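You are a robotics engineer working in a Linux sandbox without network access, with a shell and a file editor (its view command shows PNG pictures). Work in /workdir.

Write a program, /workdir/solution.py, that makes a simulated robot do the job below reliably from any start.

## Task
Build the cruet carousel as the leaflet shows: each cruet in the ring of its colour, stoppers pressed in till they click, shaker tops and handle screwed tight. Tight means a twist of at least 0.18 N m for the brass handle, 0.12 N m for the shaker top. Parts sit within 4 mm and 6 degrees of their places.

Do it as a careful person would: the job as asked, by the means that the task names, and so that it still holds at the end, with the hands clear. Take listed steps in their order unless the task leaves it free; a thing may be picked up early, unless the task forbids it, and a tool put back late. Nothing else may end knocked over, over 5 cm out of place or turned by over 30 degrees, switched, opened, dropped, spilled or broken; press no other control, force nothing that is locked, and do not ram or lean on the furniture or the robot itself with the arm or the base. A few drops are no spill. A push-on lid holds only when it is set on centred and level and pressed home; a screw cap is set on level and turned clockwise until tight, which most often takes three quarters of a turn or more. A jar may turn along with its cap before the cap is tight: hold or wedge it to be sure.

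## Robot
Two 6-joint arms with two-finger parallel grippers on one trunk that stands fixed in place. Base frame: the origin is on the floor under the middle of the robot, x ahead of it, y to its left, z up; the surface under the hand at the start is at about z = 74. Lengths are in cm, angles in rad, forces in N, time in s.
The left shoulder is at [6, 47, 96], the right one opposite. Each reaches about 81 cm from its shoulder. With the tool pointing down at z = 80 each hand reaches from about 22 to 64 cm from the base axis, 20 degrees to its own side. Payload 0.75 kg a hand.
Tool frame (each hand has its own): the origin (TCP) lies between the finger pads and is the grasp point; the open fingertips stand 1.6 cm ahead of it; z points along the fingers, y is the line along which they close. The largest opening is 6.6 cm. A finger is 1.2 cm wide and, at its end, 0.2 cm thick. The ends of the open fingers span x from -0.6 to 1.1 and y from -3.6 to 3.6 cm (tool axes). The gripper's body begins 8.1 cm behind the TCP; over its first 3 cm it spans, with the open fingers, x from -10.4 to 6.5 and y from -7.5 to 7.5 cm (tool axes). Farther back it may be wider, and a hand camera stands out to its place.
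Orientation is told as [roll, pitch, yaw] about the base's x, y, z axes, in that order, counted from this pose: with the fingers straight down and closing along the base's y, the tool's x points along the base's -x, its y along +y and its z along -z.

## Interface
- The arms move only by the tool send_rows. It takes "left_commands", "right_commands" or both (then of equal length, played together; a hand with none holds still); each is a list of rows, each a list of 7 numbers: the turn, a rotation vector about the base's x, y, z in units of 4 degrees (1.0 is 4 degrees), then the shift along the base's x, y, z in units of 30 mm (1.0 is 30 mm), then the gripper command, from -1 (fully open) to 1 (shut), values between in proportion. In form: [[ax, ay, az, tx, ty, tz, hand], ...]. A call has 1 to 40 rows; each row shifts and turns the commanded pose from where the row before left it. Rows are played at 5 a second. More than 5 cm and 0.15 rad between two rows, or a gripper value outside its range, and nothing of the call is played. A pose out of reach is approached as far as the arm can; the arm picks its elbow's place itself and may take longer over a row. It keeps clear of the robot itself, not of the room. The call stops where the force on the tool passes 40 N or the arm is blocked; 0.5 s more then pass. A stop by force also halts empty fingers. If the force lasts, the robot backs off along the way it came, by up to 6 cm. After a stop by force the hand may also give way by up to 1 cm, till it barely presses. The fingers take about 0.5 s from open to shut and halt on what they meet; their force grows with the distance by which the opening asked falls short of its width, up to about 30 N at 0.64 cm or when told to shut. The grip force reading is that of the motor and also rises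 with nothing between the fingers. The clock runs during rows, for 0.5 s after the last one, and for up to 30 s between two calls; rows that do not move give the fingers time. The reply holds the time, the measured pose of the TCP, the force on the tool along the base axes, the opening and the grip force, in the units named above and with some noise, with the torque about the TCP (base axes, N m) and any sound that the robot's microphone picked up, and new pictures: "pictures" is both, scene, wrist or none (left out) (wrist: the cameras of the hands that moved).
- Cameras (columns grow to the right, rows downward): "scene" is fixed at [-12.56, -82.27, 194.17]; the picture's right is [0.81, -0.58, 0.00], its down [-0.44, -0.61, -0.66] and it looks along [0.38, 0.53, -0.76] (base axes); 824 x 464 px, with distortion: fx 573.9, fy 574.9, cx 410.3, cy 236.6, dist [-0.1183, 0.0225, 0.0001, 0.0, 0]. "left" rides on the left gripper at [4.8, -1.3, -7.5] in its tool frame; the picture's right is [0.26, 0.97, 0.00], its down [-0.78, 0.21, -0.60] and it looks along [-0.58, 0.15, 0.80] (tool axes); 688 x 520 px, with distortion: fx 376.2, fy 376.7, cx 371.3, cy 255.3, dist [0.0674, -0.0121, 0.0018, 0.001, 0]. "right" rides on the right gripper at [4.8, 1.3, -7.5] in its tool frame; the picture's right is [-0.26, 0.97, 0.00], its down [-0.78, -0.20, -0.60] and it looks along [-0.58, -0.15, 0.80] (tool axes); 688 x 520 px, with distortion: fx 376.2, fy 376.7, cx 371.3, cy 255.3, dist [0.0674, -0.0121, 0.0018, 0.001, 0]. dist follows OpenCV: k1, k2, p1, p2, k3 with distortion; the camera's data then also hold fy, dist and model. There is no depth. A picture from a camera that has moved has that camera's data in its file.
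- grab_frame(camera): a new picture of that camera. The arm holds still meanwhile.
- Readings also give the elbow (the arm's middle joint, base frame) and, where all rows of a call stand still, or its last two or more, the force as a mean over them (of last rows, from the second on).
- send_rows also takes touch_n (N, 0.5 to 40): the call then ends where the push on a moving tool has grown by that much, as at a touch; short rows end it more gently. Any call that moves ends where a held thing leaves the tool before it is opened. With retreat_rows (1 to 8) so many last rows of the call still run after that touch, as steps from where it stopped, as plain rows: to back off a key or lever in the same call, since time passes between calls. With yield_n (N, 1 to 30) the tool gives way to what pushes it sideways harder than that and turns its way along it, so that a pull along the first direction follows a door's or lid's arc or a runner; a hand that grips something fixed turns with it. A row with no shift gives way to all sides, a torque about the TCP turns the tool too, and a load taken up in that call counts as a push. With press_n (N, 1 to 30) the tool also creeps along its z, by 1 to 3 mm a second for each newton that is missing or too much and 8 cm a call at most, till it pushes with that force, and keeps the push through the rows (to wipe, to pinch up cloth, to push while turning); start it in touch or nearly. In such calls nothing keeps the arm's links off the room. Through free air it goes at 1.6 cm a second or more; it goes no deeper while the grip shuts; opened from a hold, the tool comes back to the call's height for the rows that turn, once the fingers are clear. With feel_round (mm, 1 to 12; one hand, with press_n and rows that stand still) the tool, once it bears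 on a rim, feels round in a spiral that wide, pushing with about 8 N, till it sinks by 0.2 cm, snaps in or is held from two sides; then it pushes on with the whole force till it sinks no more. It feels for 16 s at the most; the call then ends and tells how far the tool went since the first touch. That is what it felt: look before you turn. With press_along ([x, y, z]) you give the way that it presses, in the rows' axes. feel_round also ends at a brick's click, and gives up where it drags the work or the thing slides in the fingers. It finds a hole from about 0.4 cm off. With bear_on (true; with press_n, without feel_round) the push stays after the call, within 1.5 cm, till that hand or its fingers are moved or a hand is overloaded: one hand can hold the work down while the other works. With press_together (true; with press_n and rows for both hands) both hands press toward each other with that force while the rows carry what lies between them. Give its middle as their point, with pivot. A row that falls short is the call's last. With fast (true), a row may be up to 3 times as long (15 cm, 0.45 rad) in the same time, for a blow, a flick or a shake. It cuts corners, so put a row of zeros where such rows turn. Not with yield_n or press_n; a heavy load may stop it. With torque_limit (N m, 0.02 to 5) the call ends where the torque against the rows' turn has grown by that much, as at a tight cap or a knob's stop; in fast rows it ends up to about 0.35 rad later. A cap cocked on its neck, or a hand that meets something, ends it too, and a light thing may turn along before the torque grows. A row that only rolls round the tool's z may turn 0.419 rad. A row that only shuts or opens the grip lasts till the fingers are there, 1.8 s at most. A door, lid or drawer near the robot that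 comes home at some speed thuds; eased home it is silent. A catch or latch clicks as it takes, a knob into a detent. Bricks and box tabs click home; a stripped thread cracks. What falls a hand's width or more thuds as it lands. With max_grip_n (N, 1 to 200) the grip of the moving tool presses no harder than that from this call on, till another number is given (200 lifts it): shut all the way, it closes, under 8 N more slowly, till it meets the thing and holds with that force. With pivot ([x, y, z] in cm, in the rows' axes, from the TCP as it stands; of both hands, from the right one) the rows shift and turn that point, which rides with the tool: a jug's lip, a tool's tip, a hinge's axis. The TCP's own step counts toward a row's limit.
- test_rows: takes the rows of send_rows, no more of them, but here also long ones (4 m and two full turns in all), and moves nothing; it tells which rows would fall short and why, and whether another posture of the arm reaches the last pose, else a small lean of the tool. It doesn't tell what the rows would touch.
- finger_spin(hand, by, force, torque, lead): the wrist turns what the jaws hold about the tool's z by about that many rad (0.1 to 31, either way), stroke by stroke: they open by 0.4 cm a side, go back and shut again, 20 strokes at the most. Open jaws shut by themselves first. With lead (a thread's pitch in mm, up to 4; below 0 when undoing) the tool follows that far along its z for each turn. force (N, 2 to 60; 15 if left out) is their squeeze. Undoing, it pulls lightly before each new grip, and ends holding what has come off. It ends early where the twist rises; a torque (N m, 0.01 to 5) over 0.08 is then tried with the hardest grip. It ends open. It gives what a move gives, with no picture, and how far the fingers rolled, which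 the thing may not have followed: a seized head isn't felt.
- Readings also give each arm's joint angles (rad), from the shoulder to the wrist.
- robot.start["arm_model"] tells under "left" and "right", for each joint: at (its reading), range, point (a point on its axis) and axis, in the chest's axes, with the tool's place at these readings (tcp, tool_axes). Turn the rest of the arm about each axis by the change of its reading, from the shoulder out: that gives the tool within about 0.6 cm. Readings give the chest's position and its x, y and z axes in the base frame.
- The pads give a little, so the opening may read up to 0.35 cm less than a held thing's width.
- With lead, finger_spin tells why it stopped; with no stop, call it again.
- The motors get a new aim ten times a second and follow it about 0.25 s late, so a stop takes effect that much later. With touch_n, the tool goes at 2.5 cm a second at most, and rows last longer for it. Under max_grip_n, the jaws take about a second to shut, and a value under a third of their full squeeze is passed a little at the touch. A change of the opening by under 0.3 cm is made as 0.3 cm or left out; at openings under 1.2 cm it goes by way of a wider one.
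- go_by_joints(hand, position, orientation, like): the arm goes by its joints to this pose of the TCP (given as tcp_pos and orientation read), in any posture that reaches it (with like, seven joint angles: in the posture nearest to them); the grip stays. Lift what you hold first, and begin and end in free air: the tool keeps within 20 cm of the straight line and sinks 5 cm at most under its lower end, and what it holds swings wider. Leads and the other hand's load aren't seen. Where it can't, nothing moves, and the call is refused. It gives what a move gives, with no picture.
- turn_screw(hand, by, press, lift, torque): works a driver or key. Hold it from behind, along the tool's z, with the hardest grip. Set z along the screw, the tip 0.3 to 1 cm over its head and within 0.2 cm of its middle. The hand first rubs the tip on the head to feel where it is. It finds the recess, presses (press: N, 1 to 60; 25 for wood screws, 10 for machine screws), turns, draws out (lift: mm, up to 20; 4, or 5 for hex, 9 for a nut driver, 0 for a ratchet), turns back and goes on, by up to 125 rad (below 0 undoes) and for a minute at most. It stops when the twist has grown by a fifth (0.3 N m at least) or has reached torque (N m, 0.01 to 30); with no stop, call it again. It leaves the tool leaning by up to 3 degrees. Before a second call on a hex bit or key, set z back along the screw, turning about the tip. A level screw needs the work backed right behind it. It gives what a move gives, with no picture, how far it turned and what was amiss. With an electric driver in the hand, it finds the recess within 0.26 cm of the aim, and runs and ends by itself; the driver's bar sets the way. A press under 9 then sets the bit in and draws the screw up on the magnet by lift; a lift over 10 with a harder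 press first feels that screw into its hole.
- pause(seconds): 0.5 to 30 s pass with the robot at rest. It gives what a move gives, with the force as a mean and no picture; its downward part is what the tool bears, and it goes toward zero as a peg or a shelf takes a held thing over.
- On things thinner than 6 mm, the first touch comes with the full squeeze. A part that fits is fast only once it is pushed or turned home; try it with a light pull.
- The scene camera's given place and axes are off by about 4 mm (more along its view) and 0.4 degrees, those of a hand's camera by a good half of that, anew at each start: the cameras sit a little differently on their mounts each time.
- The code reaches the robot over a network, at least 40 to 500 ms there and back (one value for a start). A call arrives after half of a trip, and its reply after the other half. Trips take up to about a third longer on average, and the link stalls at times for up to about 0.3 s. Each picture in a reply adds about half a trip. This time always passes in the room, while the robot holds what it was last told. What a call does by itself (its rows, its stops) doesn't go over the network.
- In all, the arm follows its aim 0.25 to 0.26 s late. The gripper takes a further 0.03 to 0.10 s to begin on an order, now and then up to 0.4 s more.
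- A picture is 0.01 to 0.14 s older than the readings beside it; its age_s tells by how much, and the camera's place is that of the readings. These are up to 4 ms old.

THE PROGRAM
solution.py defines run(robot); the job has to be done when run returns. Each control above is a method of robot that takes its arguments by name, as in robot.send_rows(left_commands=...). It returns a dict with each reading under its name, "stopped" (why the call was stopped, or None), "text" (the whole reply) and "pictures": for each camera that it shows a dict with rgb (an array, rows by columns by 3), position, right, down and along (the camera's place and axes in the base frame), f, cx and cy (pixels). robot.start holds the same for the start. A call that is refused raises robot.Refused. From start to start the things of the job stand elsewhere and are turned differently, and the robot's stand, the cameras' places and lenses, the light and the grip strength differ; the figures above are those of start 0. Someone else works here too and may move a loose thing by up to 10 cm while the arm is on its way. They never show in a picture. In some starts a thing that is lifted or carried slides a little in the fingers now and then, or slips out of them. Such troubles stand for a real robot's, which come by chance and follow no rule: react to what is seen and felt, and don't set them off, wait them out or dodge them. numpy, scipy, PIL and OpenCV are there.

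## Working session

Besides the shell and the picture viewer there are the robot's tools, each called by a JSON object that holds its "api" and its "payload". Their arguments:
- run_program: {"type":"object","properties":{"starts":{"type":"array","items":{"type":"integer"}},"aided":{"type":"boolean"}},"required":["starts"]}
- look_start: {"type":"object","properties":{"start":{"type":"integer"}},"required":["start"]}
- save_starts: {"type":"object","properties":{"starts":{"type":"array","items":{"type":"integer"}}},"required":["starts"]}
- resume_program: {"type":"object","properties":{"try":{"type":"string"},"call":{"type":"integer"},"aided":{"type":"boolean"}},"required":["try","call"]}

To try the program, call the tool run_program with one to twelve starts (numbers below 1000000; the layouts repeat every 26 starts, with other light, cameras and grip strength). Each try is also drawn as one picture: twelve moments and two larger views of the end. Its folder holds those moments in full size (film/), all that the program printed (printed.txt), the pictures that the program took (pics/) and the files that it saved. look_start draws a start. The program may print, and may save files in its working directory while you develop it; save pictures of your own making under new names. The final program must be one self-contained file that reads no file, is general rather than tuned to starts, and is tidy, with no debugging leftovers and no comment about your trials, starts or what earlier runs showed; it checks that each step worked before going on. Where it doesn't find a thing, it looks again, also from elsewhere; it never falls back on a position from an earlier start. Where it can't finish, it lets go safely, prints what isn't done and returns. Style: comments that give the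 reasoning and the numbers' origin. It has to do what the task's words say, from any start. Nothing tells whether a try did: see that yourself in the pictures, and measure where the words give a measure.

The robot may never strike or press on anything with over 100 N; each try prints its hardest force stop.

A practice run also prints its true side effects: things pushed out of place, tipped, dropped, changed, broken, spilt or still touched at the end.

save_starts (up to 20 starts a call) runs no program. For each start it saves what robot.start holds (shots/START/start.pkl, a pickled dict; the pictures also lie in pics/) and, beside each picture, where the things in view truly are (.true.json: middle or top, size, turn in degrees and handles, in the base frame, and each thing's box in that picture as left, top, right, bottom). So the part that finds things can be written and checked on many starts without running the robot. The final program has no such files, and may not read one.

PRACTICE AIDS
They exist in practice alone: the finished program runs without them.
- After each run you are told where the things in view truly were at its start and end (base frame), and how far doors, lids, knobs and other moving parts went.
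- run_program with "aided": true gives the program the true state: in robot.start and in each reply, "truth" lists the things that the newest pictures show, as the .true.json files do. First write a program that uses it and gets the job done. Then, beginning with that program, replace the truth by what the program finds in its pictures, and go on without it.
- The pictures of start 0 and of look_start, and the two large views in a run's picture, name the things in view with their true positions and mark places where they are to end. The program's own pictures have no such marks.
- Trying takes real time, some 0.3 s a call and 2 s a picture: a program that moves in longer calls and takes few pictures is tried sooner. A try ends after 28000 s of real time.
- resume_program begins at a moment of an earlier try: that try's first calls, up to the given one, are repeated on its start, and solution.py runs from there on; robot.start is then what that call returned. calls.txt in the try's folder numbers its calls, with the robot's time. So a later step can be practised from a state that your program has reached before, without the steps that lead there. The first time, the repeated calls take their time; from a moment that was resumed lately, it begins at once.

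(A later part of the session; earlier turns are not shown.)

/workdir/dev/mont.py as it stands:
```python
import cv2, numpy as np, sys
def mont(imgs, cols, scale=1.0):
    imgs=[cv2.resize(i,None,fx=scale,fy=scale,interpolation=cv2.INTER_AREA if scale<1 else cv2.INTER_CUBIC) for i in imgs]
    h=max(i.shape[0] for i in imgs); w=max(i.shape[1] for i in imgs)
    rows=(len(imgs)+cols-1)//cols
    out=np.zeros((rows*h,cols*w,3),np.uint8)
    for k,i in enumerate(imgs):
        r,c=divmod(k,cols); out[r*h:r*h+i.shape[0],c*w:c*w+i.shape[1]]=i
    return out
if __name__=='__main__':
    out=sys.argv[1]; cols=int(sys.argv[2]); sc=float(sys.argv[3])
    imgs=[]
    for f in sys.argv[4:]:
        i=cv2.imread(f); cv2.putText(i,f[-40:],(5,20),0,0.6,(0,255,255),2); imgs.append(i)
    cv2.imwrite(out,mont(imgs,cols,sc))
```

```bash
cd /workdir/dev; cat wrap.py dev.sh build.sh ed.py v.py tr.py sh.py w6.py; ls ../runs; nproc; free -g
```

```text
# ---------------------------------------------------------------- development wrapper
import pickle as _pk, time as _tm, os as _os, glob as _gl, sys as _sy, traceback as _tb, resource as _rs
np.set_printoptions(precision=2, suppress=True, linewidth=220)
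class _Late(BaseException): pass
class _D: until = 1e18; n = 0; link = None; depth = 0; pending = None; f = None; job = None; last = ''
def _log(*a):
    if _D.f is None: _D.f = open('log.txt', 'w')
    print('%4d %6.1f %s' % (_D.n, _D.link.reply['t'] if _D.link else 0, ' ' * _D.depth) + ' '.join(str(x) for x in a), file=_D.f, flush=True)
def _sh(x):
    if isinstance(x, Arm): return x.side[0].upper()
    if isinstance(x, Thing): return '%s%s' % (x.kind, x.pose.p) + ('' if x.pose.tilt() < .03 else '/%.0fdeg' % math.degrees(x.pose.tilt()))
    if isinstance(x, Pose): return '%s/%.2f' % (x.p, math.acos(np.clip(-x.R[2, 2], -1, 1)))
    if isinstance(x, Seat): return 'seat%s' % x.place()
    if isinstance(x, Plan): return 'plan(%.2f %s %s)' % (x.merit, x.arm and x.arm.side[0], x.grip and '%.2f' % math.acos(np.clip(-x.grip.R[2, 2], -1, 1)))
    if isinstance(x, Stroke): return 'stroke(%.2f %s %s %.2f %s)' % (x.merit, x.arm and x.arm.side[0], x.thing and x.thing.kind, x.angle, x.start and _sh(x.start))
    if isinstance(x, (float, np.floating)): return '%.2f' % x
    if isinstance(x, np.ndarray): return str(x) if x.ndim == 1 else '.'
    if isinstance(x, (list, tuple)): return '[%s]' % ' '.join(map(_sh, x)) if len(x) < 4 else '[%d]' % len(x)
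    if isinstance(x, (View, Chart)): return 'v'
    return str(x)
def _trace(cls, names, after=None):
    for name in names.split():
        if not hasattr(cls, name): continue
        def make(fn, name):
            def wrapped(self, *a, **k):
                _log('>' + name, *map(_sh, ((self,) if isinstance(self, Arm) else ()) + a)); _D.depth += 1; c = _tm.process_time()
                try: r = fn(self, *a, **k)
                finally: _D.depth -= 1
                c = _tm.process_time() - c
                if r is not None or c > 5: _log('<' + name, _sh(r), 'cpu %.0f' % c if c > 2 else '')
                return r
            return wrapped
        setattr(cls, name, make(getattr(cls, name), name))
def _after(cls, names, fn):
    for name in names.split():
        def make(old, name):
            def wrapped(self, *a, **k):
                r = old(self, *a, **k); s = fn(self, r, *a, **k)
                if s: _log('.' + name, s)
                return r
            return wrapped
        if hasattr(cls, name): setattr(cls, name, make(getattr(cls, name), name))
def _miss(arm, goal):
    pt = arm.hold.p if arm.held else np.zeros(3)
    return '%s miss %s F %s' % (_sh(arm), np.round(10 * (arm.pose().apply(pt) - goal.apply(pt)), 1), np.array(arm.reading('wrist_force')))
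_after(Arm, 'approach push', lambda s, r, g, *a, **k: _miss(s, g) + ' z %.2f' % g.p[2])
_after(Arm, 'bear', lambda s, r, p, f, **k: _miss(s, p[-1]) + ' n %d f %.0f w %.2f tw %.3f' % (len(p), np.linalg.norm(f), s.opening, np.dot(s.reading('ft_torque'), s.read_pose().R[:, 2]) / s.read_pose().R[2, 2]))
_after(Arm, 'shut', lambda s, r, *a: 'w %.2f grip %.1f' % (s.opening, s.reading('finger_force')))
_after(Hands, 'look', lambda s, r, arm, *a: '%s hold %s tilt %.1f w %.2f' % (r, arm.hold.p, math.degrees(arm.held_pose().tilt()), arm.opening))
_after(Carousel, 'measure', lambda s, r, v, t, seat: '%s %s off %s tilt %.1f' % (t.kind, r, np.round(10 * (t.pose.p - seat.place()), 1), math.degrees(t.pose.tilt())))
_after(Scout, 'take_stock', lambda s, r: ' '.join(_sh(t) for t in s.bench.things))
_after(Bench, 'watch', lambda s, r, *a: s.observer and _sh(s.observer) + _sh(s.observer.pose()) or 'none')
_after(Carousel, 'read_rings', lambda s, r, *a: str(s.rings))
_trace(Scout, 'take_stock spot miss')
_after(Wrench, 'turn', lambda s, r, *a: 'turned %.2f stiff %.2f push %.0f loose %s' % (s.seat.turned, s.stiff, s.push, s.seat.loose))
_trace(Bench, 'park')
_trace(Hands, 'pick let_go insert mount put_down put_back set_up')
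_trace(Turner, 'hover_over drag spin_stroke bring_round screw_stroke screw press')
_trace(Job, 'review overview free_hand')
_look0, _fit0, _call0 = Arm.look, fit, Link.call
def _look(self):
    v = _look0(self); v.n, v.side = _D.n, self.side
    with open('views.pkl', 'ab') as f:
        _pk.dump(dict(n=v.n, side=v.side, q=v.q, tool=(v.read_tool.p, v.read_tool.R), opening=v.opening, read=(v.read.p, v.read.R), focal=v.focal, centre=v.centre, dist=v.dist), f)
    return v
Arm.look = _look
def fit(loose, views, others=(), *a, **k):
    before = [g[0].pose.p.copy() for g, _ in loose]
    r = _fit0(loose, views, others, *a, **k)
    if len(views) <= 4:
        _log('  fit', ' '.join('%s %.2f' % (t.kind[:4], x) for t, x in r.items()), *[np.round(10 * (g[0].pose.p - b), 1) for (g, _), b in zip(loose, before)])
        _D.pending = dict(views=[(v.n, v.side, [(p.p, p.R) for p, _ in v.other_hands]) for v in views], arms={x.side: (x.chain.errors.copy(), x.chain.white) for x in _D.job.bench.arms},
                          things=[(t.kind, t.pose.p.copy(), t.pose.R.copy(), t in r) for t in dict.fromkeys([*r, *others])])
    return r
def _call(self, name, **k):
    _D.link = self
    if _D.pending:
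        with open('fits.pkl', 'ab') as f: _pk.dump(_D.pending, f)
        _D.pending = None
    if _tm.time() > _D.until: _D.until += 1e9; raise _Late()
    _D.n += 1
    r = _call0(self, name, **k)
    odd = [l for l in r['text'].splitlines() if l.startswith('heard')] + ([r['stopped']] if r['stopped'] else [])
    if odd: _log('!!', *odd)
    with open('calls.pkl', 'ab') as f: _pk.dump((_D.n, name, k, {a: b for a, b in r.items() if a != 'pictures'}), f)
    return r
Link.call = _call
def print(*a, _p=print, **k):
    if 'file' not in k: _log('PRINT', *a); a = ('[%d]' % _D.n,) + a
    _p(*a, **k)
class _P(_pk.Pickler):
    def persistent_id(self, o):
        if isinstance(o, type) and globals().get(o.__name__) is o: return ('class', o.__name__)
        if o is _D.link.robot: return ('robot', 0)
        for k, v in KINDS.items():
            if o is v: return ('kind', k)
class _U(_pk.Unpickler):
    def persistent_load(self, i):
        return globals()[i[1]] if i[0] == 'class' else _D.robot if i[0] == 'robot' else KINDS[i[1]]
_run0 = run
def run(robot):
    _D.robot = robot
    first = 0
    if robot.start['t'] > 0:
        key = np.r_[robot.start['left_tcp_pos'], robot.start['right_tcp_pos'], robot.start['t'] / 10]
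        def far(f): return np.linalg.norm(np.array(_os.path.basename(f)[:-4].split('_')[3:], float) - key)
        f = min(sorted(_gl.glob('/workdir/runs/*/st/s_*.pkl'), reverse=True), key=far)
        first, _D.n, job = _U(open(f, 'rb')).load(); job.bench.link.reply.update(robot.start)
        print('resumed', f[14:34], 'gap %.2f' % far(f))
    else:
        job = Job(robot)
    _D.job, _D.link = job, job.bench.link
    _os.makedirs('st', exist_ok=True)
    cfg = eval(open('/workdir/dev/cfg').read()); start = int(_os.getcwd().split('start')[-1])
    _D.until = _tm.time() + 60 * cfg.get('minutes', 70); _D.k = first; mode = cfg.get(start, '')
    advance = Job.advance
    def stepped(self):
        R = _D.link.reply; R.pop('pictures', None)
        key = np.r_[R['left_tcp_pos'], R['right_tcp_pos'], R['t'] / 10]
        with open('st/s_%d_%d_%s.pkl' % (_D.k, _D.n, '_'.join('%.2f' % x for x in key)), 'wb') as f: _P(f).dump((_D.k, _D.n, job))
        what = self.steps_left()[0][0] if self.checked else 'check'
        _log('== STEP', _D.k, what, 'cpu %.0f' % _tm.process_time(), 'MB', _rs.getrusage(0).ru_maxrss // 1024, 'min %.1f' % ((_tm.time() - t0) / 60)); _D.k += 1
        if what == cfg.get('stop'): raise _Late()
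        try:
            if not (mode and _experiment(self, mode, what)): advance(self)
        except Trouble: raise
        except Exception:
            _log(_tb.format_exc()); raise Trouble('CRASH ' + _tb.format_exc()[-300:])
    Job.advance = stepped; t0 = _tm.time(); Job.__new__ = lambda *a: job; Job.__init__ = lambda *a: None
    try: _run0(robot)
    except _Late: print('wrapper stop')
    _log('== END cpu %.0f' % _tm.process_time(), 'MB', _rs.getrusage(0).ru_maxrss // 1024, 'min %.1f' % ((_tm.time() - t0) / 60))
def _lay(job, thing, flip):
    for yaws in (np.arange(12) * math.pi / 6,):
        spots = job.free_spots(thing)
        if flip: frames = [f for s in spots for f in frames_at(s + UP * thing.height, -UP)]
        else: frames = [f for s in spots[:2] for y in yaws for p in [resting(thing.kind, rests(thing.kind)[1], s, y)] for f in frames_at(p.p, p.R[:, 2])]
        plan = job.bench.plan(thing, frames, 3.0); _log('lay', _sh(plan))
        if plan.sound():
            job.pick(thing, plan); job.put_down(plan.arm, plan.put, (plan.put @ plan.grip).R); return True
def _experiment(job, mode, what):
    if mode == 'presslid' and what == 'mount a stopper' and not hasattr(job, 'did'):
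        job.did = 1; lid = [t for t in job.carousel.seats if t.kind == 'lid'][0]
        try: job.press(lid); print('LID CLICKED')
        except Trouble as e: print('LID:', e)
        return True
    if mode.startswith('topple') and what == 'place the foot':
        for word in mode.split()[1:]:
            kind = word.rstrip('!'); _log('== TOPPLE', word)
            for stage in range(7):
                try:
                    for arm in job.bench.arms:
                        if stage: job.free_hand(arm)
                    job.scout.find(job.missing([kind]))
                    thing = min(job.unmounted(kind), key=lambda t: t.pose.R[2, 2])
                    if stage == 0:
                        if thing.upright(): _lay(job, thing, False)
                        if word[-1] == '!': _lay(job, thing, True)
                        job.scout.miss(thing)
                    elif thing.upright(): print('UP', word, stage); break
                    else: job.set_up(thing)
                except (Trouble, ValueError) as e: print('topple', word, stage, repr(e))
        raise _Late()
#!/bin/bash
# dev.sh "{'minutes':60, 'stop':'mount a lid', START:'mode'}": builds solution.py with the development wrapper
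cd /workdir; cat src/[a-z]_*.py > dev/lib.py; cat dev/lib.py dev/wrap.py > solution.py; echo "${1:-dict()}" > dev/cfg; python -m py_compile solution.py
#!/bin/bash
cd /workdir; cat src/[a-y]_*.py > dev/lib.py; cat dev/lib.py ${1:-src/z_run.py} > solution.py
def sub(f,a,b,cnt=1):
    f='/workdir/src/'+f if '/' not in f else f
    s=open(f).read(); assert s.count(a)>=1,(f,a); assert cnt!=1 or s.count(a)==1,(f,a,s.count(a)); open(f,'w').write(s.replace(a,b))
def cut(f,a,b,new):
    f='/workdir/src/'+f if '/' not in f else f
    s=open(f).read(); assert s.count(a)==1,(f,a,s.count(a)); i=s.index(a); j=s.index(b,i) if b else len(s); open(f,'w').write(s[:i]+new+s[j:])
from tools import *
def allp(f):
    out=[]
    with open(f,'rb') as h:
        while True:
            try: out.append(pickle.load(h))
            except EOFError: return out
class Run:
    def __init__(self,name):
        self.dir=glob.glob(f'/workdir/runs/{name}')[0]; self.s=int(self.dir.split('start')[1])
        self.meta={d['n']:d for d in allp(self.dir+'/views.pkl')}; self.fits=allp(self.dir+'/fits.pkl') if os.path.exists(self.dir+'/fits.pkl') else []
        self.st=start_of(self.s%26); self.C={h:Chain(self.st,h) for h in('left','right')}
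        if self.fits: self.use(self.fits[0])
    def calls(self): return {c[0]:c for c in allp(self.dir+'/calls.pkl')}
    def use(self,F):
        for h,c in self.C.items(): c.errors,c.white=F['arms'][h]
    def view(self,n):
        d=self.meta[n]; R=d['read'][1]; f=sorted(glob.glob(self.dir+'/pics/*.png'),key=lambda x:int(os.path.basename(x).split('_')[0]))[-len(self.meta):][list(self.meta).index(n)]
        assert d['side'] in f; rgb=cv2.imread(f)[:,:,::-1]
        pic=dict(rgb=rgb,position=d['read'][0],right=R[:,0],down=R[:,1],along=R[:,2],f=d['focal'][0],fy=d['focal'][1],cx=d['centre'][0],cy=d['centre'][1],dist=d['dist'])
        v=View(pic,self.C[d['side']],d['q'],Pose(*d['tool']),d['opening']); v.h=d['side']; v.n=n; return v
    def snap(self,n):
        F=[f for f in self.fits if max(v[0] for v in f['views'])<=n][-1]; self.use(F)
        V=[self.view(v[0]) for v in F['views']]
        for v,m in zip(V,F['views']): v.other_hands=[(Pose(*p),hand_hulls(V[0].opening)) for p in m[2]]
        T=[Thing(k,Pose(p,R)) for k,p,R,_ in F['things']]
        return V,T,[t for t,x in zip(T,F['things']) if x[3]]
    def job(self,step):
        import lib
        f=glob.glob(f'{self.dir}/st/s_{step}_*.pkl')[0]
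        class U(pickle.Unpickler):
            def persistent_load(s,i): return getattr(lib,i[1]) if i[0]=='class' else None if i[0]=='robot' else KINDS[i[1]]
        return U(open(f,'rb')).load()[2]
if __name__=='__main__':
    ims=[]; half=float(sys.argv[1])
    for a in sys.argv[2:]:
        name,ns=a.split(':'); R=Run(name.replace('.','_start'))
        for n in map(int,ns.split(',')):
            V,T,L=R.snap(n)
            for v in V[:2]:
                for things in ((),T):
                    im=zoom(v,L[0].middle(),half,320,things) if half else (overlay(v,T) if things else None)
                    if im is not None: cv2.putText(im,f'{name}:{v.n}{v.h[0]}',(3,12),0,.45,(0,255,255),1); ims.append(im)
    cv2.imwrite('/workdir/v/a.png',mont(ims,4 if half else 2))
from v import *
R=Run(sys.argv[1].replace('.','_start')); C=R.calls(); a,b=int(sys.argv[2]),int(sys.argv[3]); last=None
for n in range(a,b+1):
    if n in C and C[n][1]=='grab_frame' and C[n][3].get('truth'):
        T=C[n][3]['truth']; T=T['things'] if isinstance(T,dict) else T
        o=' '.join('%s%s/%s'%(t['name'].split()[-1][:4] if 'shaker' not in t['name'].split()[-1] else t['name'][:4],t['centre'],[v for k,v in t.items() if 'turn' in k or 'yaw' in k][0]) for t in T if any(k in t['name'] for k in sys.argv[4:]) and t['centre'][2]>float(os.environ.get('Z',0)))
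        if o and o!=last: print(n,o)
        last=o or last
import sys,re,glob,collections,numpy as np
# shares of in-hand looks, sights and measures by kind
D=collections.defaultdict(list)
for f in glob.glob('/workdir/runs/%s_start*/log.txt'%sys.argv[1]):
    L=open(f).read().splitlines()
    for i,l in enumerate(L[:-1]):
        m=re.search(r' fit (\w+) (-?[\d.]+)',l)
        if not m: continue
        nx=L[i+1]; tag='look' if '.look' in nx else 'measure' if '.measure' in nx else 'sight' if '>pick' in L[i-1] else None
        if tag: D[tag,m[1]].append((float(m[2]),f.split('start')[1].split('/')[0]+':'+l.split()[0]))
        if m[1]=='foot' and not tag:
            m=re.search(r' fit foot (-?[\d.]+)( (cage|plat) (-?[\d.]+))?',l); D['see',m[3] or 'foot'].append((float(m[4] or m[1]),f.split('start')[1].split('/')[0]+':'+l.split()[0]))
for k in sorted(D):
    a=sorted(D[k]); print('%-8s%-5s%4d'%(*k,len(a)),np.round(np.percentile([x[0] for x in a],[0,5,25,50,100]),2),' '.join('%s=%.2f'%x[::-1] for x in a[:4] if x[0]<.33))
from v import *
from w2 import steps_of
import bisect
for a in sys.argv[1:]:
  name,ns=a.split(':'); R=Run(name.replace('.','_start')); S=steps_of(R)
  for n in map(int,ns.split(',')):
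    k=S[bisect.bisect_left([a for a,b in S],n)-1][1]; V,T,L=R.snap(n); J=R.job(k); C=J.carousel
    J.bench.things=[t for t in T if t.away(C.foot.pose.p)>10]+C.parts(); p0=C.foot.pose
    for dx in ((0,0),(1.5,0),(-1,1.5),(0,-2)):
        C.foot.pose=p0.shifted([*dx,0]); C.arrange(.3); [v.update() for v in V]; t0=time.process_time()
        ok=C.see(V); print(name,n,dx,ok,C.foot.pose.p-p0.p,'%.2f'%math.atan2(C.foot.pose.R[1,0],C.foot.pose.R[0,0]),'%.2f'%C.match(V,0),'%.1fs'%(time.process_time()-t0))
002_start1
004_start0
005_start0
005_start3
005_start9
006_start0
007_start0
008_start0
008_start9
009_start0
009_start1
009_start10
009_start18
009_start19
009_start20
009_start24
009_start3
009_start4
009_start9
010_start1
011_start1
012_start1
013_start1
014_start1
015_start1
016_start1
017_start1
018_start1
019_start1
020_start1
020_start24
021_start1
022_start1
023_start1
024_start1
025_start0
025_start1
025_start19
025_start24
025_start3
025_start9
026_start0
026_start1
026_start10
026_start18
026_start19
026_start20
026_start24
026_start4
026_start5
026_start9
2
               total        used        free      shared  buff/cache   available
Mem:               3           0           3           0           0           3
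Swap:              0           0           0
```

```bash
cd /workdir/runs; sed -n 1,140p 026_start1/log.txt | cut -c1-220
```

```text
   0    0.0 == STEP 0 find the parts cpu 0 MB 101 min 0.0
   0    0.0 >take_stock
  52  101.2  >spot v chilli 1
  52  101.2  <spot [chilli[ 45.18 -20.3   74.5 ]] 
  52  101.2  >spot v salt 1
  52  101.2  <spot [salt[ 46.02 -28.9   74.5 ]] 
  52  101.2  >spot v pepper 1
  52  101.2  <spot [pepper[ 38.68 -18.7   74.5 ]] 
  52  101.2  >spot v soy 1
  52  101.2  <spot [soy[ 52.77 -26.98  74.5 ]] cpu 9
  52  101.2  >spot v vinegar 1
  52  101.2  <spot [vinegar[ 38.75 -43.13  74.5 ]] 
  52  101.2  >spot v handle 1
  52  101.2  <spot [handle[46.52 37.56 74.5 ]] 
  52  101.2  >spot v lid 1
  52  101.2  <spot [lid[ 39.84 -28.91  74.5 ]] 
  52  101.2  >spot v top 2
  52  101.2  <spot [top[ 37.11 -36.51  74.5 ] top[ 27.68 -40.93  74.5 ]] 
  52  101.2  >spot v collar 1
  52  101.2  <spot [collar[40.12 38.84 74.5 ]] 
  52  101.2  >spot v stopper 2
  52  101.2  <spot [stopper[ 53.49 -19.86  74.5 ] stopper[ 32.   -18.46  74.5 ]] 
  52  101.2  >spot v ball 6
  52  101.2  <spot [6] 
  52  101.2  .take_stock foot[37.19 -3.1  74.  ] cage[ 49.53 -39.04  74.5 ] platter[44.   22.75 74.5 ] chilli[ 45.14 -20.35  74.5 ] salt[ 45.99 -28.96  74.5 ] pepper[ 38.64 -18.76  74.5 ] soy[ 52.79 -27.    74.5 ] vinega
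  52  101.2 <take_stock None cpu 36
  52  101.2 == STEP 1 place the foot cpu 36 MB 293 min 3.7
  52  101.2 == TOPPLE pepper
  52  101.2 lay plan(2.11 r 0.79)
  52  101.2 >pick pepper[ 38.64 -18.76  74.5 ] plan(2.11 r 0.79)
  54  122.2    fit pepp 0.55 [ 0.4 -0.2  0. ]
  55  124.9  .push R miss [-1.   0.4 -1.4] F [-3.4 -5.9  2. ] z 80.90
  56  127.0  .push R miss [-0.4 -0.3 -0.4] F [-4.2 -5.5  2.8] z 77.70
  57  128.0  .push R miss [ 0.  -1.5 -0.5] F [-3.5 -5.9  2.7] z 77.40
  58  129.7  .shut w 3.78 grip 33.0
  59  130.9 >put_down R [ 38.3 -25.   76.5]/1.57 .
  61  138.4    fit pepp 0.35 [-0.4 -0.   0.8]
  61  138.4  .look True hold [-2.02 -0.04  2.16] tilt 91.6 w 3.78
  62  140.7  .approach R miss [-0.6 -0.4 -0.6] F [-3.4 -3.9  2.7] z 77.24
  63  142.2  .push R miss [-0.2 -0.4  2.5] F [-6.6 -8.7 11.7] z 76.44
  63  142.2  >let_go R
  67  146.8    fit pepp 0.49 [-0.   0.3  0. ]
  67  146.8 >miss pepper[ 38.63 -24.72  76.5 ]/90deg
  67  146.8 >free_hand L
  67  146.8  >let_go L
  69  149.6 >free_hand R
  69  149.6  >let_go R
  79  165.2 >spot v pepper 1
  79  165.2    fit pepp 0.12 [-0.1  0.2  0. ]
  79  165.2    fit pepp 0.08 [-0.2  0.   0. ]
  79  165.2    fit pepp 0.07 [ 0.1 -0.1  0. ]
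  79  165.2    fit pepp 0.15 [-0.1 -0.2  0. ]
  79  165.2    fit pepp 0.13 [0.  0.3 0. ]
  79  165.2    fit pepp 0.09 [0.1 0.1 0. ]
  79  165.2    fit pepp 0.11 [-0.2  0.3  0. ]
  79  165.2    fit pepp 0.11 [0.3 0.5 0. ]
  79  165.2    fit pepp 0.40 [0.1 0.1 0. ]
  79  165.2    fit pepp 0.29 [-0.3  0.2  0. ]
  79  165.2    fit pepp 0.15 [0.4 0.2 0. ]
  79  165.2    fit pepp 0.13 [0.1 0.7 0. ]
  79  165.2    fit pepp 0.15 [-0.   0.6  0. ]
  79  165.2    fit pepp 0.14 [-0.1  0.7  0. ]
  79  165.2    fit pepp 0.12 [0.  0.6 0. ]
  79  165.2    fit pepp 0.13 [ 0.1 -0.   0. ]
  79  165.2    fit pepp 0.12 [0.5 0.3 0. ]
  79  165.2    fit pepp 0.11 [-0.2 -0.3  0. ]
  79  165.2    fit pepp 0.12 [0.6 0.6 0. ]
  79  165.2    fit pepp 0.14 [0.1 0.  0. ]
  79  165.2    fit pepp 0.10 [ 0.  -0.5  0. ]
  79  165.2    fit pepp 0.11 [ 1.2 -0.9  0. ]
  79  165.2    fit pepp 0.14 [0.1 0.1 0. ]
  79  165.2    fit pepp 0.10 [ 0.2 -0.1  0. ]
  79  165.2    fit pepp 0.13 [-0.  -0.2  0. ]
  79  165.2    fit pepp 0.16 [ 0.  -0.1  0. ]
  79  165.2    fit pepp 0.16 [-0.  -0.1  0. ]
  79  165.2    fit pepp 0.12 [-0.1 -0.1  0. ]
  79  165.2    fit pepp 0.12 [0.2 0.2 0. ]
  79  165.2    fit pepp 0.08 [0.2 0.1 0. ]
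  79  165.2    fit pepp 0.12 [0.2 0.  0. ]
  79  165.2 <spot [pepper[ 38.63 -24.62  76.5 ]/90deg] cpu 4
  79  165.2 >set_up pepper[ 38.63 -24.62  76.5 ]/90deg
  79  165.2  >pick pepper[ 38.63 -24.62  76.5 ]/90deg plan(2.20 r 0.79)
  81  174.8     fit pepp 0.50 [-0.3 -0.2  0. ]
  82  177.6   .push R miss [ 0.8  0.5 -0.4] F [0.6 1.6 1.2] z 81.25
  83  180.0   .push R miss [ 0.1 -0.9  0.8] F [-2.8 -3.7  1.9] z 77.05
  84  181.2   .push R miss [-0.1 -1.   0.3] F [-2.  -2.6  2.3] z 76.75
  85  182.4   .shut w 3.81 grip 33.5
  86  183.6  >put_down R [ 31.8 -26.4  74.5]/3.14 .
  88  189.8     fit pepp 0.43 [ 0.8 -0.4  0.1]
  88  189.8   .look True hold [-1.88 -0.09  2.08] tilt 0.9 w 3.81
  89  192.1   .approach R miss [-2.4 -0.8 -0.8] F [-3.1 -3.7  1.9] z 77.90
  90  193.7   .push R miss [-1.8  0.1  1.3] F [-3.8 -1.1  8.4] z 77.10
  90  193.7   >let_go R
  94  198.4     fit pepp 0.59 [ 0.2 -0.3  0. ]
  94  198.4   >miss pepper[ 31.66 -26.42  74.5 ]
  94  198.4 PRINT topple pepper 1 Trouble('the pepper is not where it was')
  94  198.4 >free_hand L
  94  198.4  >let_go L
  96  201.2 >free_hand R
  96  201.2  >let_go R
 106  217.3 >spot v pepper 1
 106  217.3    fit pepp 0.50 [ 0.4 -0.1  0. ]
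 106  217.3    fit pepp 0.11 [-0.4  0.   0. ]
 106  217.3    fit pepp 0.12 [0.3 0.3 0. ]
 106  217.3    fit pepp 0.09 [ 0.3 -0.1  0. ]
 106  217.3 <spot [pepper[ 31.7  -26.43  74.5 ]] 
 106  217.3 PRINT UP pepper 2
 106  217.3 == TOPPLE stopper!
 106  217.3 lay plan(1.85 r 0.91)
 106  217.3 >pick stopper[ 53.47 -19.9   74.5 ] plan(1.85 r 0.91)
 108  223.8    fit stop 0.00 [0. 0. 0.]
 108  223.8  >miss stopper[ 53.47 -19.9   74.5 ]
 108  223.8 PRINT topple stopper! 0 Trouble('the stopper is not where it was')
 108  223.8 >free_hand L
 108  223.8  >let_go L
 110  226.6 >free_hand R
 110  226.6  >let_go R
 120  243.0 >spot v stopper 1
 120  243.0    fit stop 0.58 [ 1.1 -0.1  0. ]
 120  243.0    fit stop 0.17 [-0.1  0.5  0. ]
 120  243.0    fit stop 0.07 [0.3 0.6 0. ]
 120  243.0    fit stop 0.11 [ 0.4 -0.3  0. ]
 120  243.0 <spot [stopper[ 53.48 -19.91  74.5 ]] 
 120  243.0 PRINT UP stopper! 1
 120  243.0 == TOPPLE chilli
 120  243.0 lay plan(2.09 r 0.79)
 120  243.0 >pick chilli[ 45.14 -20.35  74.5 ] plan(2.09 r 0.79)
 122  248.6    fit chil 0.69 [-0.3 -0.1  0. ]
 123  251.2  .push R miss [-1.5 -1.8  0.3] F [1.5 1.4 2.8] z 81.60
 124  253.5  .push R miss [-2.2 -0.7 -0.3] F [-2.3 -2.8  3.1] z 77.90
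 125  254.6  .push R miss [-2.7 -1.6 -0.7] F [-3.2 -3.1  2.4] z 77.60
 126  255.8  .shut w 3.78 grip 32.8
 127  257.0 >put_down R [ 49.   -24.48  76.5 ]/1.57 .
 129  264.3    fit chil 0.54 [ 0.5  0.9 -0.3]
 129  264.3  .look True hold [-1.93  0.06  2.35] tilt 89.6 w 3.78
 130  266.8  .approach R miss [-0.8  0.1  1.5] F [-4.2 -4.1  2.1] z 77.37
 131  268.6  .push R miss [1.  1.5 2.2] F [-8.6 -7.8  7.2] z 76.57
 131  268.6  >let_go R
 135  273.4    fit chil 0.31 [-0.2  0.3  0. ]
 135  273.4 >miss chilli[ 49.04 -24.27  76.5 ]/90deg
```

```bash
cd /workdir/runs; grep -H -E "PRINT|== END" 026_start*/log.txt | cut -c1-170 | awk -F: '{c[$1]++; if (c[$1]<7) print}'; cat ../dev/tools.py | head -60; cat ../dev/w2.py ../dev/w3.py
```

```text
026_start0/log.txt:  85  172.2 PRINT Looking again, since the cage slipped out of the hand.
026_start0/log.txt: 111  211.9 PRINT Looking again, since the fingers missed the cage.
026_start0/log.txt: 124  230.7 PRINT Looking again, since the cage is not where it was.
026_start0/log.txt: 354  635.7 PRINT Looking again, since the platter does not show in its seat.
026_start0/log.txt: 417  743.5 PRINT Looking again, since the carousel can't be found.
026_start0/log.txt: 479  846.6 PRINT Looking again, since the carousel can't be found.
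026_start1/log.txt:  94  198.4 PRINT topple pepper 1 Trouble('the pepper is not where it was')
026_start1/log.txt: 106  217.3 PRINT UP pepper 2
026_start1/log.txt: 108  223.8 PRINT topple stopper! 0 Trouble('the stopper is not where it was')
026_start1/log.txt: 120  243.0 PRINT UP stopper! 1
026_start1/log.txt: 166  331.3 PRINT UP chilli 2
026_start1/log.txt: 178  349.8 PRINT UP lid 1
026_start10/log.txt: 268  451.4 PRINT Looking again, since the platter does not show in its seat.
026_start10/log.txt: 330  544.1 PRINT Looking again, since the carousel can't be found.
026_start10/log.txt: 391  631.3 PRINT Looking again, since the carousel can't be found.
026_start10/log.txt: 452  718.1 PRINT Looking again, since the carousel can't be found.
026_start10/log.txt: 513  809.3 PRINT Looking again, since the carousel can't be found.
026_start10/log.txt: 574  896.0 PRINT Looking again, since the carousel can't be found.
026_start18/log.txt: 132  252.5 PRINT UP salt! 3
026_start18/log.txt: 178  323.6 PRINT UP handle 2
026_start18/log.txt: 224  401.8 PRINT topple stopper 2 Trouble('the stopper is not where it was')
026_start18/log.txt: 236  419.5 PRINT UP stopper 3
026_start18/log.txt: 266  477.0 PRINT topple vinegar! 0 Trouble('the vinegar is not where it was')
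026_start18/log.txt: 280  504.9 PRINT topple vinegar! 1 Trouble('the vinegar is not where it was')
026_start19/log.txt: 278  535.6 PRINT Looking again, since the platter does not show in its seat.
026_start19/log.txt: 343  658.8 PRINT Looking again, since the carousel can't be found.
026_start19/log.txt: 407  777.5 PRINT Looking again, since the carousel can't be found.
026_start19/log.txt: 471  899.4 PRINT Looking again, since the carousel can't be found.
026_start19/log.txt: 535 1021.9 PRINT Looking again, since the carousel can't be found.
026_start19/log.txt: 599 1144.7 PRINT Looking again, since the carousel can't be found.
026_start20/log.txt: 142  282.2 PRINT Looking again, since the ball is not where it was.
026_start20/log.txt: 209  395.6 PRINT Looking again, since the carousel is not where it was.
026_start20/log.txt: 242  452.2 PRINT Looking again, since the ball is not where it was.
026_start20/log.txt: 262  489.0 PRINT Looking again, since the ball is not where it was.
026_start20/log.txt: 373  688.4 PRINT Looking again, since the platter does not show in its seat.
026_start20/log.txt: 436  790.2 PRINT Looking again, since the carousel can't be found.
026_start24/log.txt:  56  107.7 PRINT Looking again, since the carousel is not where it was.
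026_start24/log.txt: 282  455.5 PRINT Looking again, since the platter does not show in its seat.
026_start24/log.txt: 347  567.6 PRINT Looking again, since the carousel can't be found.
026_start24/log.txt: 412  672.6 PRINT Looking again, since the carousel can't be found.
026_start24/log.txt: 475  767.4 PRINT Looking again, since the carousel can't be found.
026_start24/log.txt: 539  867.8 PRINT Looking again, since the carousel can't be found.
026_start4/log.txt:  54  131.0 PRINT topple chilli! 0 Trouble('the chilli is not where it was')
026_start4/log.txt:  66  150.8 PRINT UP chilli! 1
026_start4/log.txt: 112  243.7 PRINT UP soy 2
026_start4/log.txt: 127  273.6 PRINT topple top! 0 Trouble('the top is not where it was')
026_start4/log.txt: 141  305.1 PRINT topple top! 1 Trouble('the top is not where it was')
026_start4/log.txt: 199  425.9 PRINT topple top! 2 Trouble('the top is not where it was')
026_start5/log.txt: 280  492.3 PRINT Looking again, since the platter does not show in its seat.
026_start5/log.txt: 345  603.3 PRINT Looking again, since the carousel can't be found.
026_start5/log.txt: 409  713.0 PRINT Looking again, since the carousel can't be found.
026_start5/log.txt: 473  821.9 PRINT Looking again, since the carousel can't be found.
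026_start5/log.txt: 537  929.7 PRINT Looking again, since the carousel can't be found.
026_start5/log.txt: 601 1032.2 PRINT Looking again, since the carousel can't be found.
026_start9/log.txt: 120  241.9 PRINT Looking again, since the ball is not where it was.
026_start9/log.txt: 162  322.5 PRINT Looking again, since the ball is not where it was.
026_start9/log.txt: 182  361.1 PRINT Looking again, since the ball is not where it was.
026_start9/log.txt: 203  403.1 PRINT Looking again, since the ball is not where it was.
026_start9/log.txt: 224  447.9 PRINT Looking again, since the ball is not where it was.
026_start9/log.txt: 244  490.0 PRINT Looking again, since the ball is not where it was.
import sys,pickle,time; sys.path.insert(0,'/workdir/dev')
from lib import *
from mont import mont
np.set_printoptions(precision=2,suppress=True,linewidth=200)
def rd_pose(r,h): return Pose(r[h+'_tcp_pos'],Rotation.from_euler('xyz',r[h+'_orientation']).as_matrix()@TOOL_DOWN)
def start_of(s): return pickle.load(open(f'/workdir/shots/{s}/start.pkl','rb'))
def old_views(run,chains,tags=None):
    V=[]
    for tag,r in pickle.load(open(f'/workdir/runs/{run}/log.pkl','rb')):
        if tags and tag not in tags: continue
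        for h,p in r['pictures'].items():
            v=View(p,chains[h],np.array(r[h+'_joint angles'])[Chain.JOINTS],rd_pose(r,h),r[h+'_grip_width']); v.h=h; v.tag=tag; v.truth=r.get('truth'); V.append(v)
    return V
def bright(rgb,g=0.7): return np.ascontiguousarray((255*(rgb[:,:,::-1]/255.)**g).astype(np.uint8))
def kept_views(run,s,chains=None):
    st=start_of(s); C=chains or {h:Chain(st,h) for h in('left','right')}; V=[]
    for d in pickle.load(open(f'/workdir/runs/{run}/views.pkl','rb')):
        if chains is None: C[d['side']].errors=np.r_[d['errors'],np.zeros(5)][:17]
        R=d['read'][1]
        pic=dict(rgb=d['rgb'],position=d['read'][0],right=R[:,0],down=R[:,1],along=R[:,2],f=d['focal'][0],fy=d['focal'][1],cx=d['centre'][0],cy=d['centre'][1],dist=d['dist'])
        v=View(pic,C[d['side']],d['q'],Pose(*d['tool']),d['opening']); v.h=d['side']; v.tag=d['tag']; V.append(v)
    return C,V
def upright(im): return np.ascontiguousarray(im[::-1,::-1])
import json,glob,os
NAMES={'carousel foot':'foot','ball cage':'cage','steel ball':'ball','bamboo platter':'platter','brass collar':'collar','soy bottle':'soy','vinegar bottle':'vinegar','chilli pot':'chilli','chilli pot lid':'lid','salt shaker':'salt','pepper shaker':'pepper','brass handle':'handle'}
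def truth_of(s):
    T={}
    for f in glob.glob(f'/workdir/shots/{s%26}/pics/*.true.json'):
        for t in json.load(open(f))['things']: T.setdefault(NAMES.get(t['name'],t['name']),set()).add(tuple(t['centre'][:2]))
    return T
def survey(s,run='009'):
    C,V=kept_views(f'{run}_start{s}',s); f=f'/workdir/runs/{run}_start{s}/tracks.pkl'
    for c in C.values(): c.errors[:]=0
    for v in V: v.update()
    if not os.path.exists(f): pickle.dump(feature_tracks(V),open(f,'wb'))
    tr=pickle.load(open(f,'rb')); sh=calibrate(V,list(C.values()),tr)
    return C,V,tr,sh
SS=[0,1,3,4,9,10,18,19,20,24]
def stage3(s,run='009'):
    st=start_of(s%26); C={h:Chain(st,h) for h in('left','right')}
    E,KK=pickle.load(open(f'/workdir/runs/{run}_start{s}/stage3.pkl','rb'))
    for h in C: C[h].errors,C[h].white=E[h]
    return C,kept_views(f'{run}_start{s}',s%26,C)[1],[Thing(k,Pose(p,R)) for k,p,R in KK]
def overlay(v,things,g=.7):
    im=bright(v.rgb,g)
    for t in things:
        for q in v.project(t.outline(v,things,4.)[0]): cv2.circle(im,(int(round(q[0])),int(round(q[1]))),0,(255,0,255),-1)
    return upright(im)
def mosaic(V,low,high,z,cell=.1):
    ch=Chart(V,low,high,cell); tot=np.zeros((len(ch.xs),len(ch.ys),3),np.float32); cnt=np.zeros(tot.shape[:2],np.float32); cov=cnt.copy()
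    for v in V:
        d=ch.from_above(v,z)
        if d:
            p,c,w=d; P=ch.points(z)[p]; r=v.pose.p-P; cov[p]+=w; w=w*(r[...,2]/np.linalg.norm(r,axis=-1))**30
            tot[p]+=c/v.chain.white*220*w[...,None]; cnt[p]+=w
    im=np.clip(tot/np.maximum(cnt,1e-20)[...,None],0,255).astype(np.uint8)
    return upright(bright(im,.8)),cov[::-1,::-1]
def zoom(v,c,half,out=300,things=(),g=.7):
    uv=v.project(np.array(c)[None])[0]; s=half*v.focal[0]/v.pose.local(c)[2]
    k=out/(2*s); M=np.array([[-k,0,out/2+k*uv[0]],[0,-k,out/2+k*uv[1]]])
# replays Carousel.see on the recorded looks of each step, and tests presence of every kind at every seat
from v import *
import bisect
def steps_of(R): return sorted((int(os.path.basename(f).split('_')[2]),int(os.path.basename(f).split('_')[1])) for f in glob.glob(R.dir+'/st/s_*.pkl'))
if __name__=='__main__':
  for name in sys.argv[1:]:
    R=Run(name.replace('.','_start')); S=steps_of(R); out=[]; t0=time.process_time(); cnt=0
    for F in R.fits:
        n=max(v[0] for v in F['views']); k=S[bisect.bisect_left([a for a,b in S],n)-1][1]
        if len(F['views'])!=2 or k<3: continue
        V,T,L=R.snap(n); J=R.job(k); C=J.carousel
        held=[t for t in L[:1] if t.kind!='foot']; J.bench.things=[t for t in T if t.away(C.foot.pose.p)>10]+C.parts()+[t for t in held if not any(p.kind==t.kind and p.away(t.pose.p)<1 for p in C.parts())]
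        rot=[t for t in T if t.kind==C.rotor.kind][0]; sp=wrap(math.atan2(rot.pose.R[1,0],rot.pose.R[0,0])-math.atan2(C.foot.pose.R[1,0],C.foot.pose.R[0,0]))
        C.arrange(sp+np.random.default_rng(n).normal()*.1); P=[v.pose.p for v in V]; p0=C.foot.pose.p
        sh=C.see(V); cnt+=1
        d=wrap(math.atan2(C.foot.pose.R[1,0],C.foot.pose.R[0,0])-math.atan2(rot.pose.R[1,0],rot.pose.R[0,0]))
        out.append('%d:%.0f'%(n,100*sh)+(' d%.0f'%math.degrees(d) if abs(d)>.02 else '')+(' o%.0f'%(10*np.linalg.norm(V[1].pose.p-P[1])) if np.linalg.norm(V[1].pose.p-P[1])>.3 else ''))
    print(name,'%.1fs each'%((time.process_time()-t0)/cnt),', '.join(out),flush=True)
# presence shares of parts at seats, present vs absent
from v import *
from w2 import steps_of
import bisect,collections,lib
def looks(R):
    S=steps_of(R); seen=set()
    for F in R.fits:
        n=max(v[0] for v in F['views']); k=S[bisect.bisect_left([a for a,b in S],n)-1][1]
        if len(F['views'])!=2 or k<3 or n in seen: continue
        seen.add(n)
        V,T,L=R.snap(n); J=R.job(k); C=J.carousel
        held=[t for t in L[:1] if t.kind!='foot']; held=[t for t in held if not any(p.kind==t.kind and p.away(t.pose.p)<1 for p in C.parts())]
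        J.bench.things=[t for t in T if t.away(C.foot.pose.p)>10]+C.parts()+held
        rot=[t for t in T if t.kind==C.rotor.kind][0]; sp=wrap(math.atan2(rot.pose.R[1,0],rot.pose.R[0,0])-math.atan2(C.foot.pose.R[1,0],C.foot.pose.R[0,0]))
        C.arrange(sp)
        yield n,k,J,C,V,held
if __name__=='__main__':
  D=collections.defaultdict(list)
  for name in sys.argv[1:]:
    R=Run(name.replace('.','_start'))
    for n,k,J,C,V,held in looks(R):
        if k in(9,) or (k>=24 and n>800): continue
        if C.see(V)<.25: continue
        for t,seat in list(C.seats.items()):
            if t is C.rotor: continue
            if t.kind in('collar','handle',*CRUETS) and n%3: continue
            ok=J.measure(V,t,seat); sh=fit([([t],(1e-3,)*6)],V,J.bench.things,(2,))[t]
            D[t.kind,1].append((sh,name,n,np.round(10*(t.pose.p-seat.place(seat.proud)),1),round(math.degrees(t.pose.tilt()),1))); C.arrange()
        for kind in (('ball',) if C.rotor.kind=='cage' else ('lid','stopper','top',*(CRUETS if C.rings and n%3==0 else ()))):
            for seat in C.open_seats(kind):
                if any(np.linalg.norm((h.pose.p-seat.place())[:2])<2 for h in held): continue
                if any(p.kind==kind and p.away(seat.place())<1.5 for p in C.seats): continue
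                t=Thing(kind,Pose(seat.place())); J.measure(V,t,seat); sh=fit([([t],(1e-3,)*6)],V,J.bench.things,(2,))[t]
                D[kind,0].append((sh,name,n,np.round(10*(t.pose.p-seat.place(seat.proud)),1),round(math.degrees(t.pose.tilt()),1)))
  pickle.dump(dict(D),open('w3.pkl','wb'))
  for key in sorted(D):
    a=sorted(D[key],key=lambda x:x[0]); s=np.array([x[0] for x in a])
    print(key,len(a),np.percentile(s,[0,5,25,50,75,95,100]),' '.join('%s:%d'%x[1:3] for x in (a[:3] if key[1] else a[-3:])))
```

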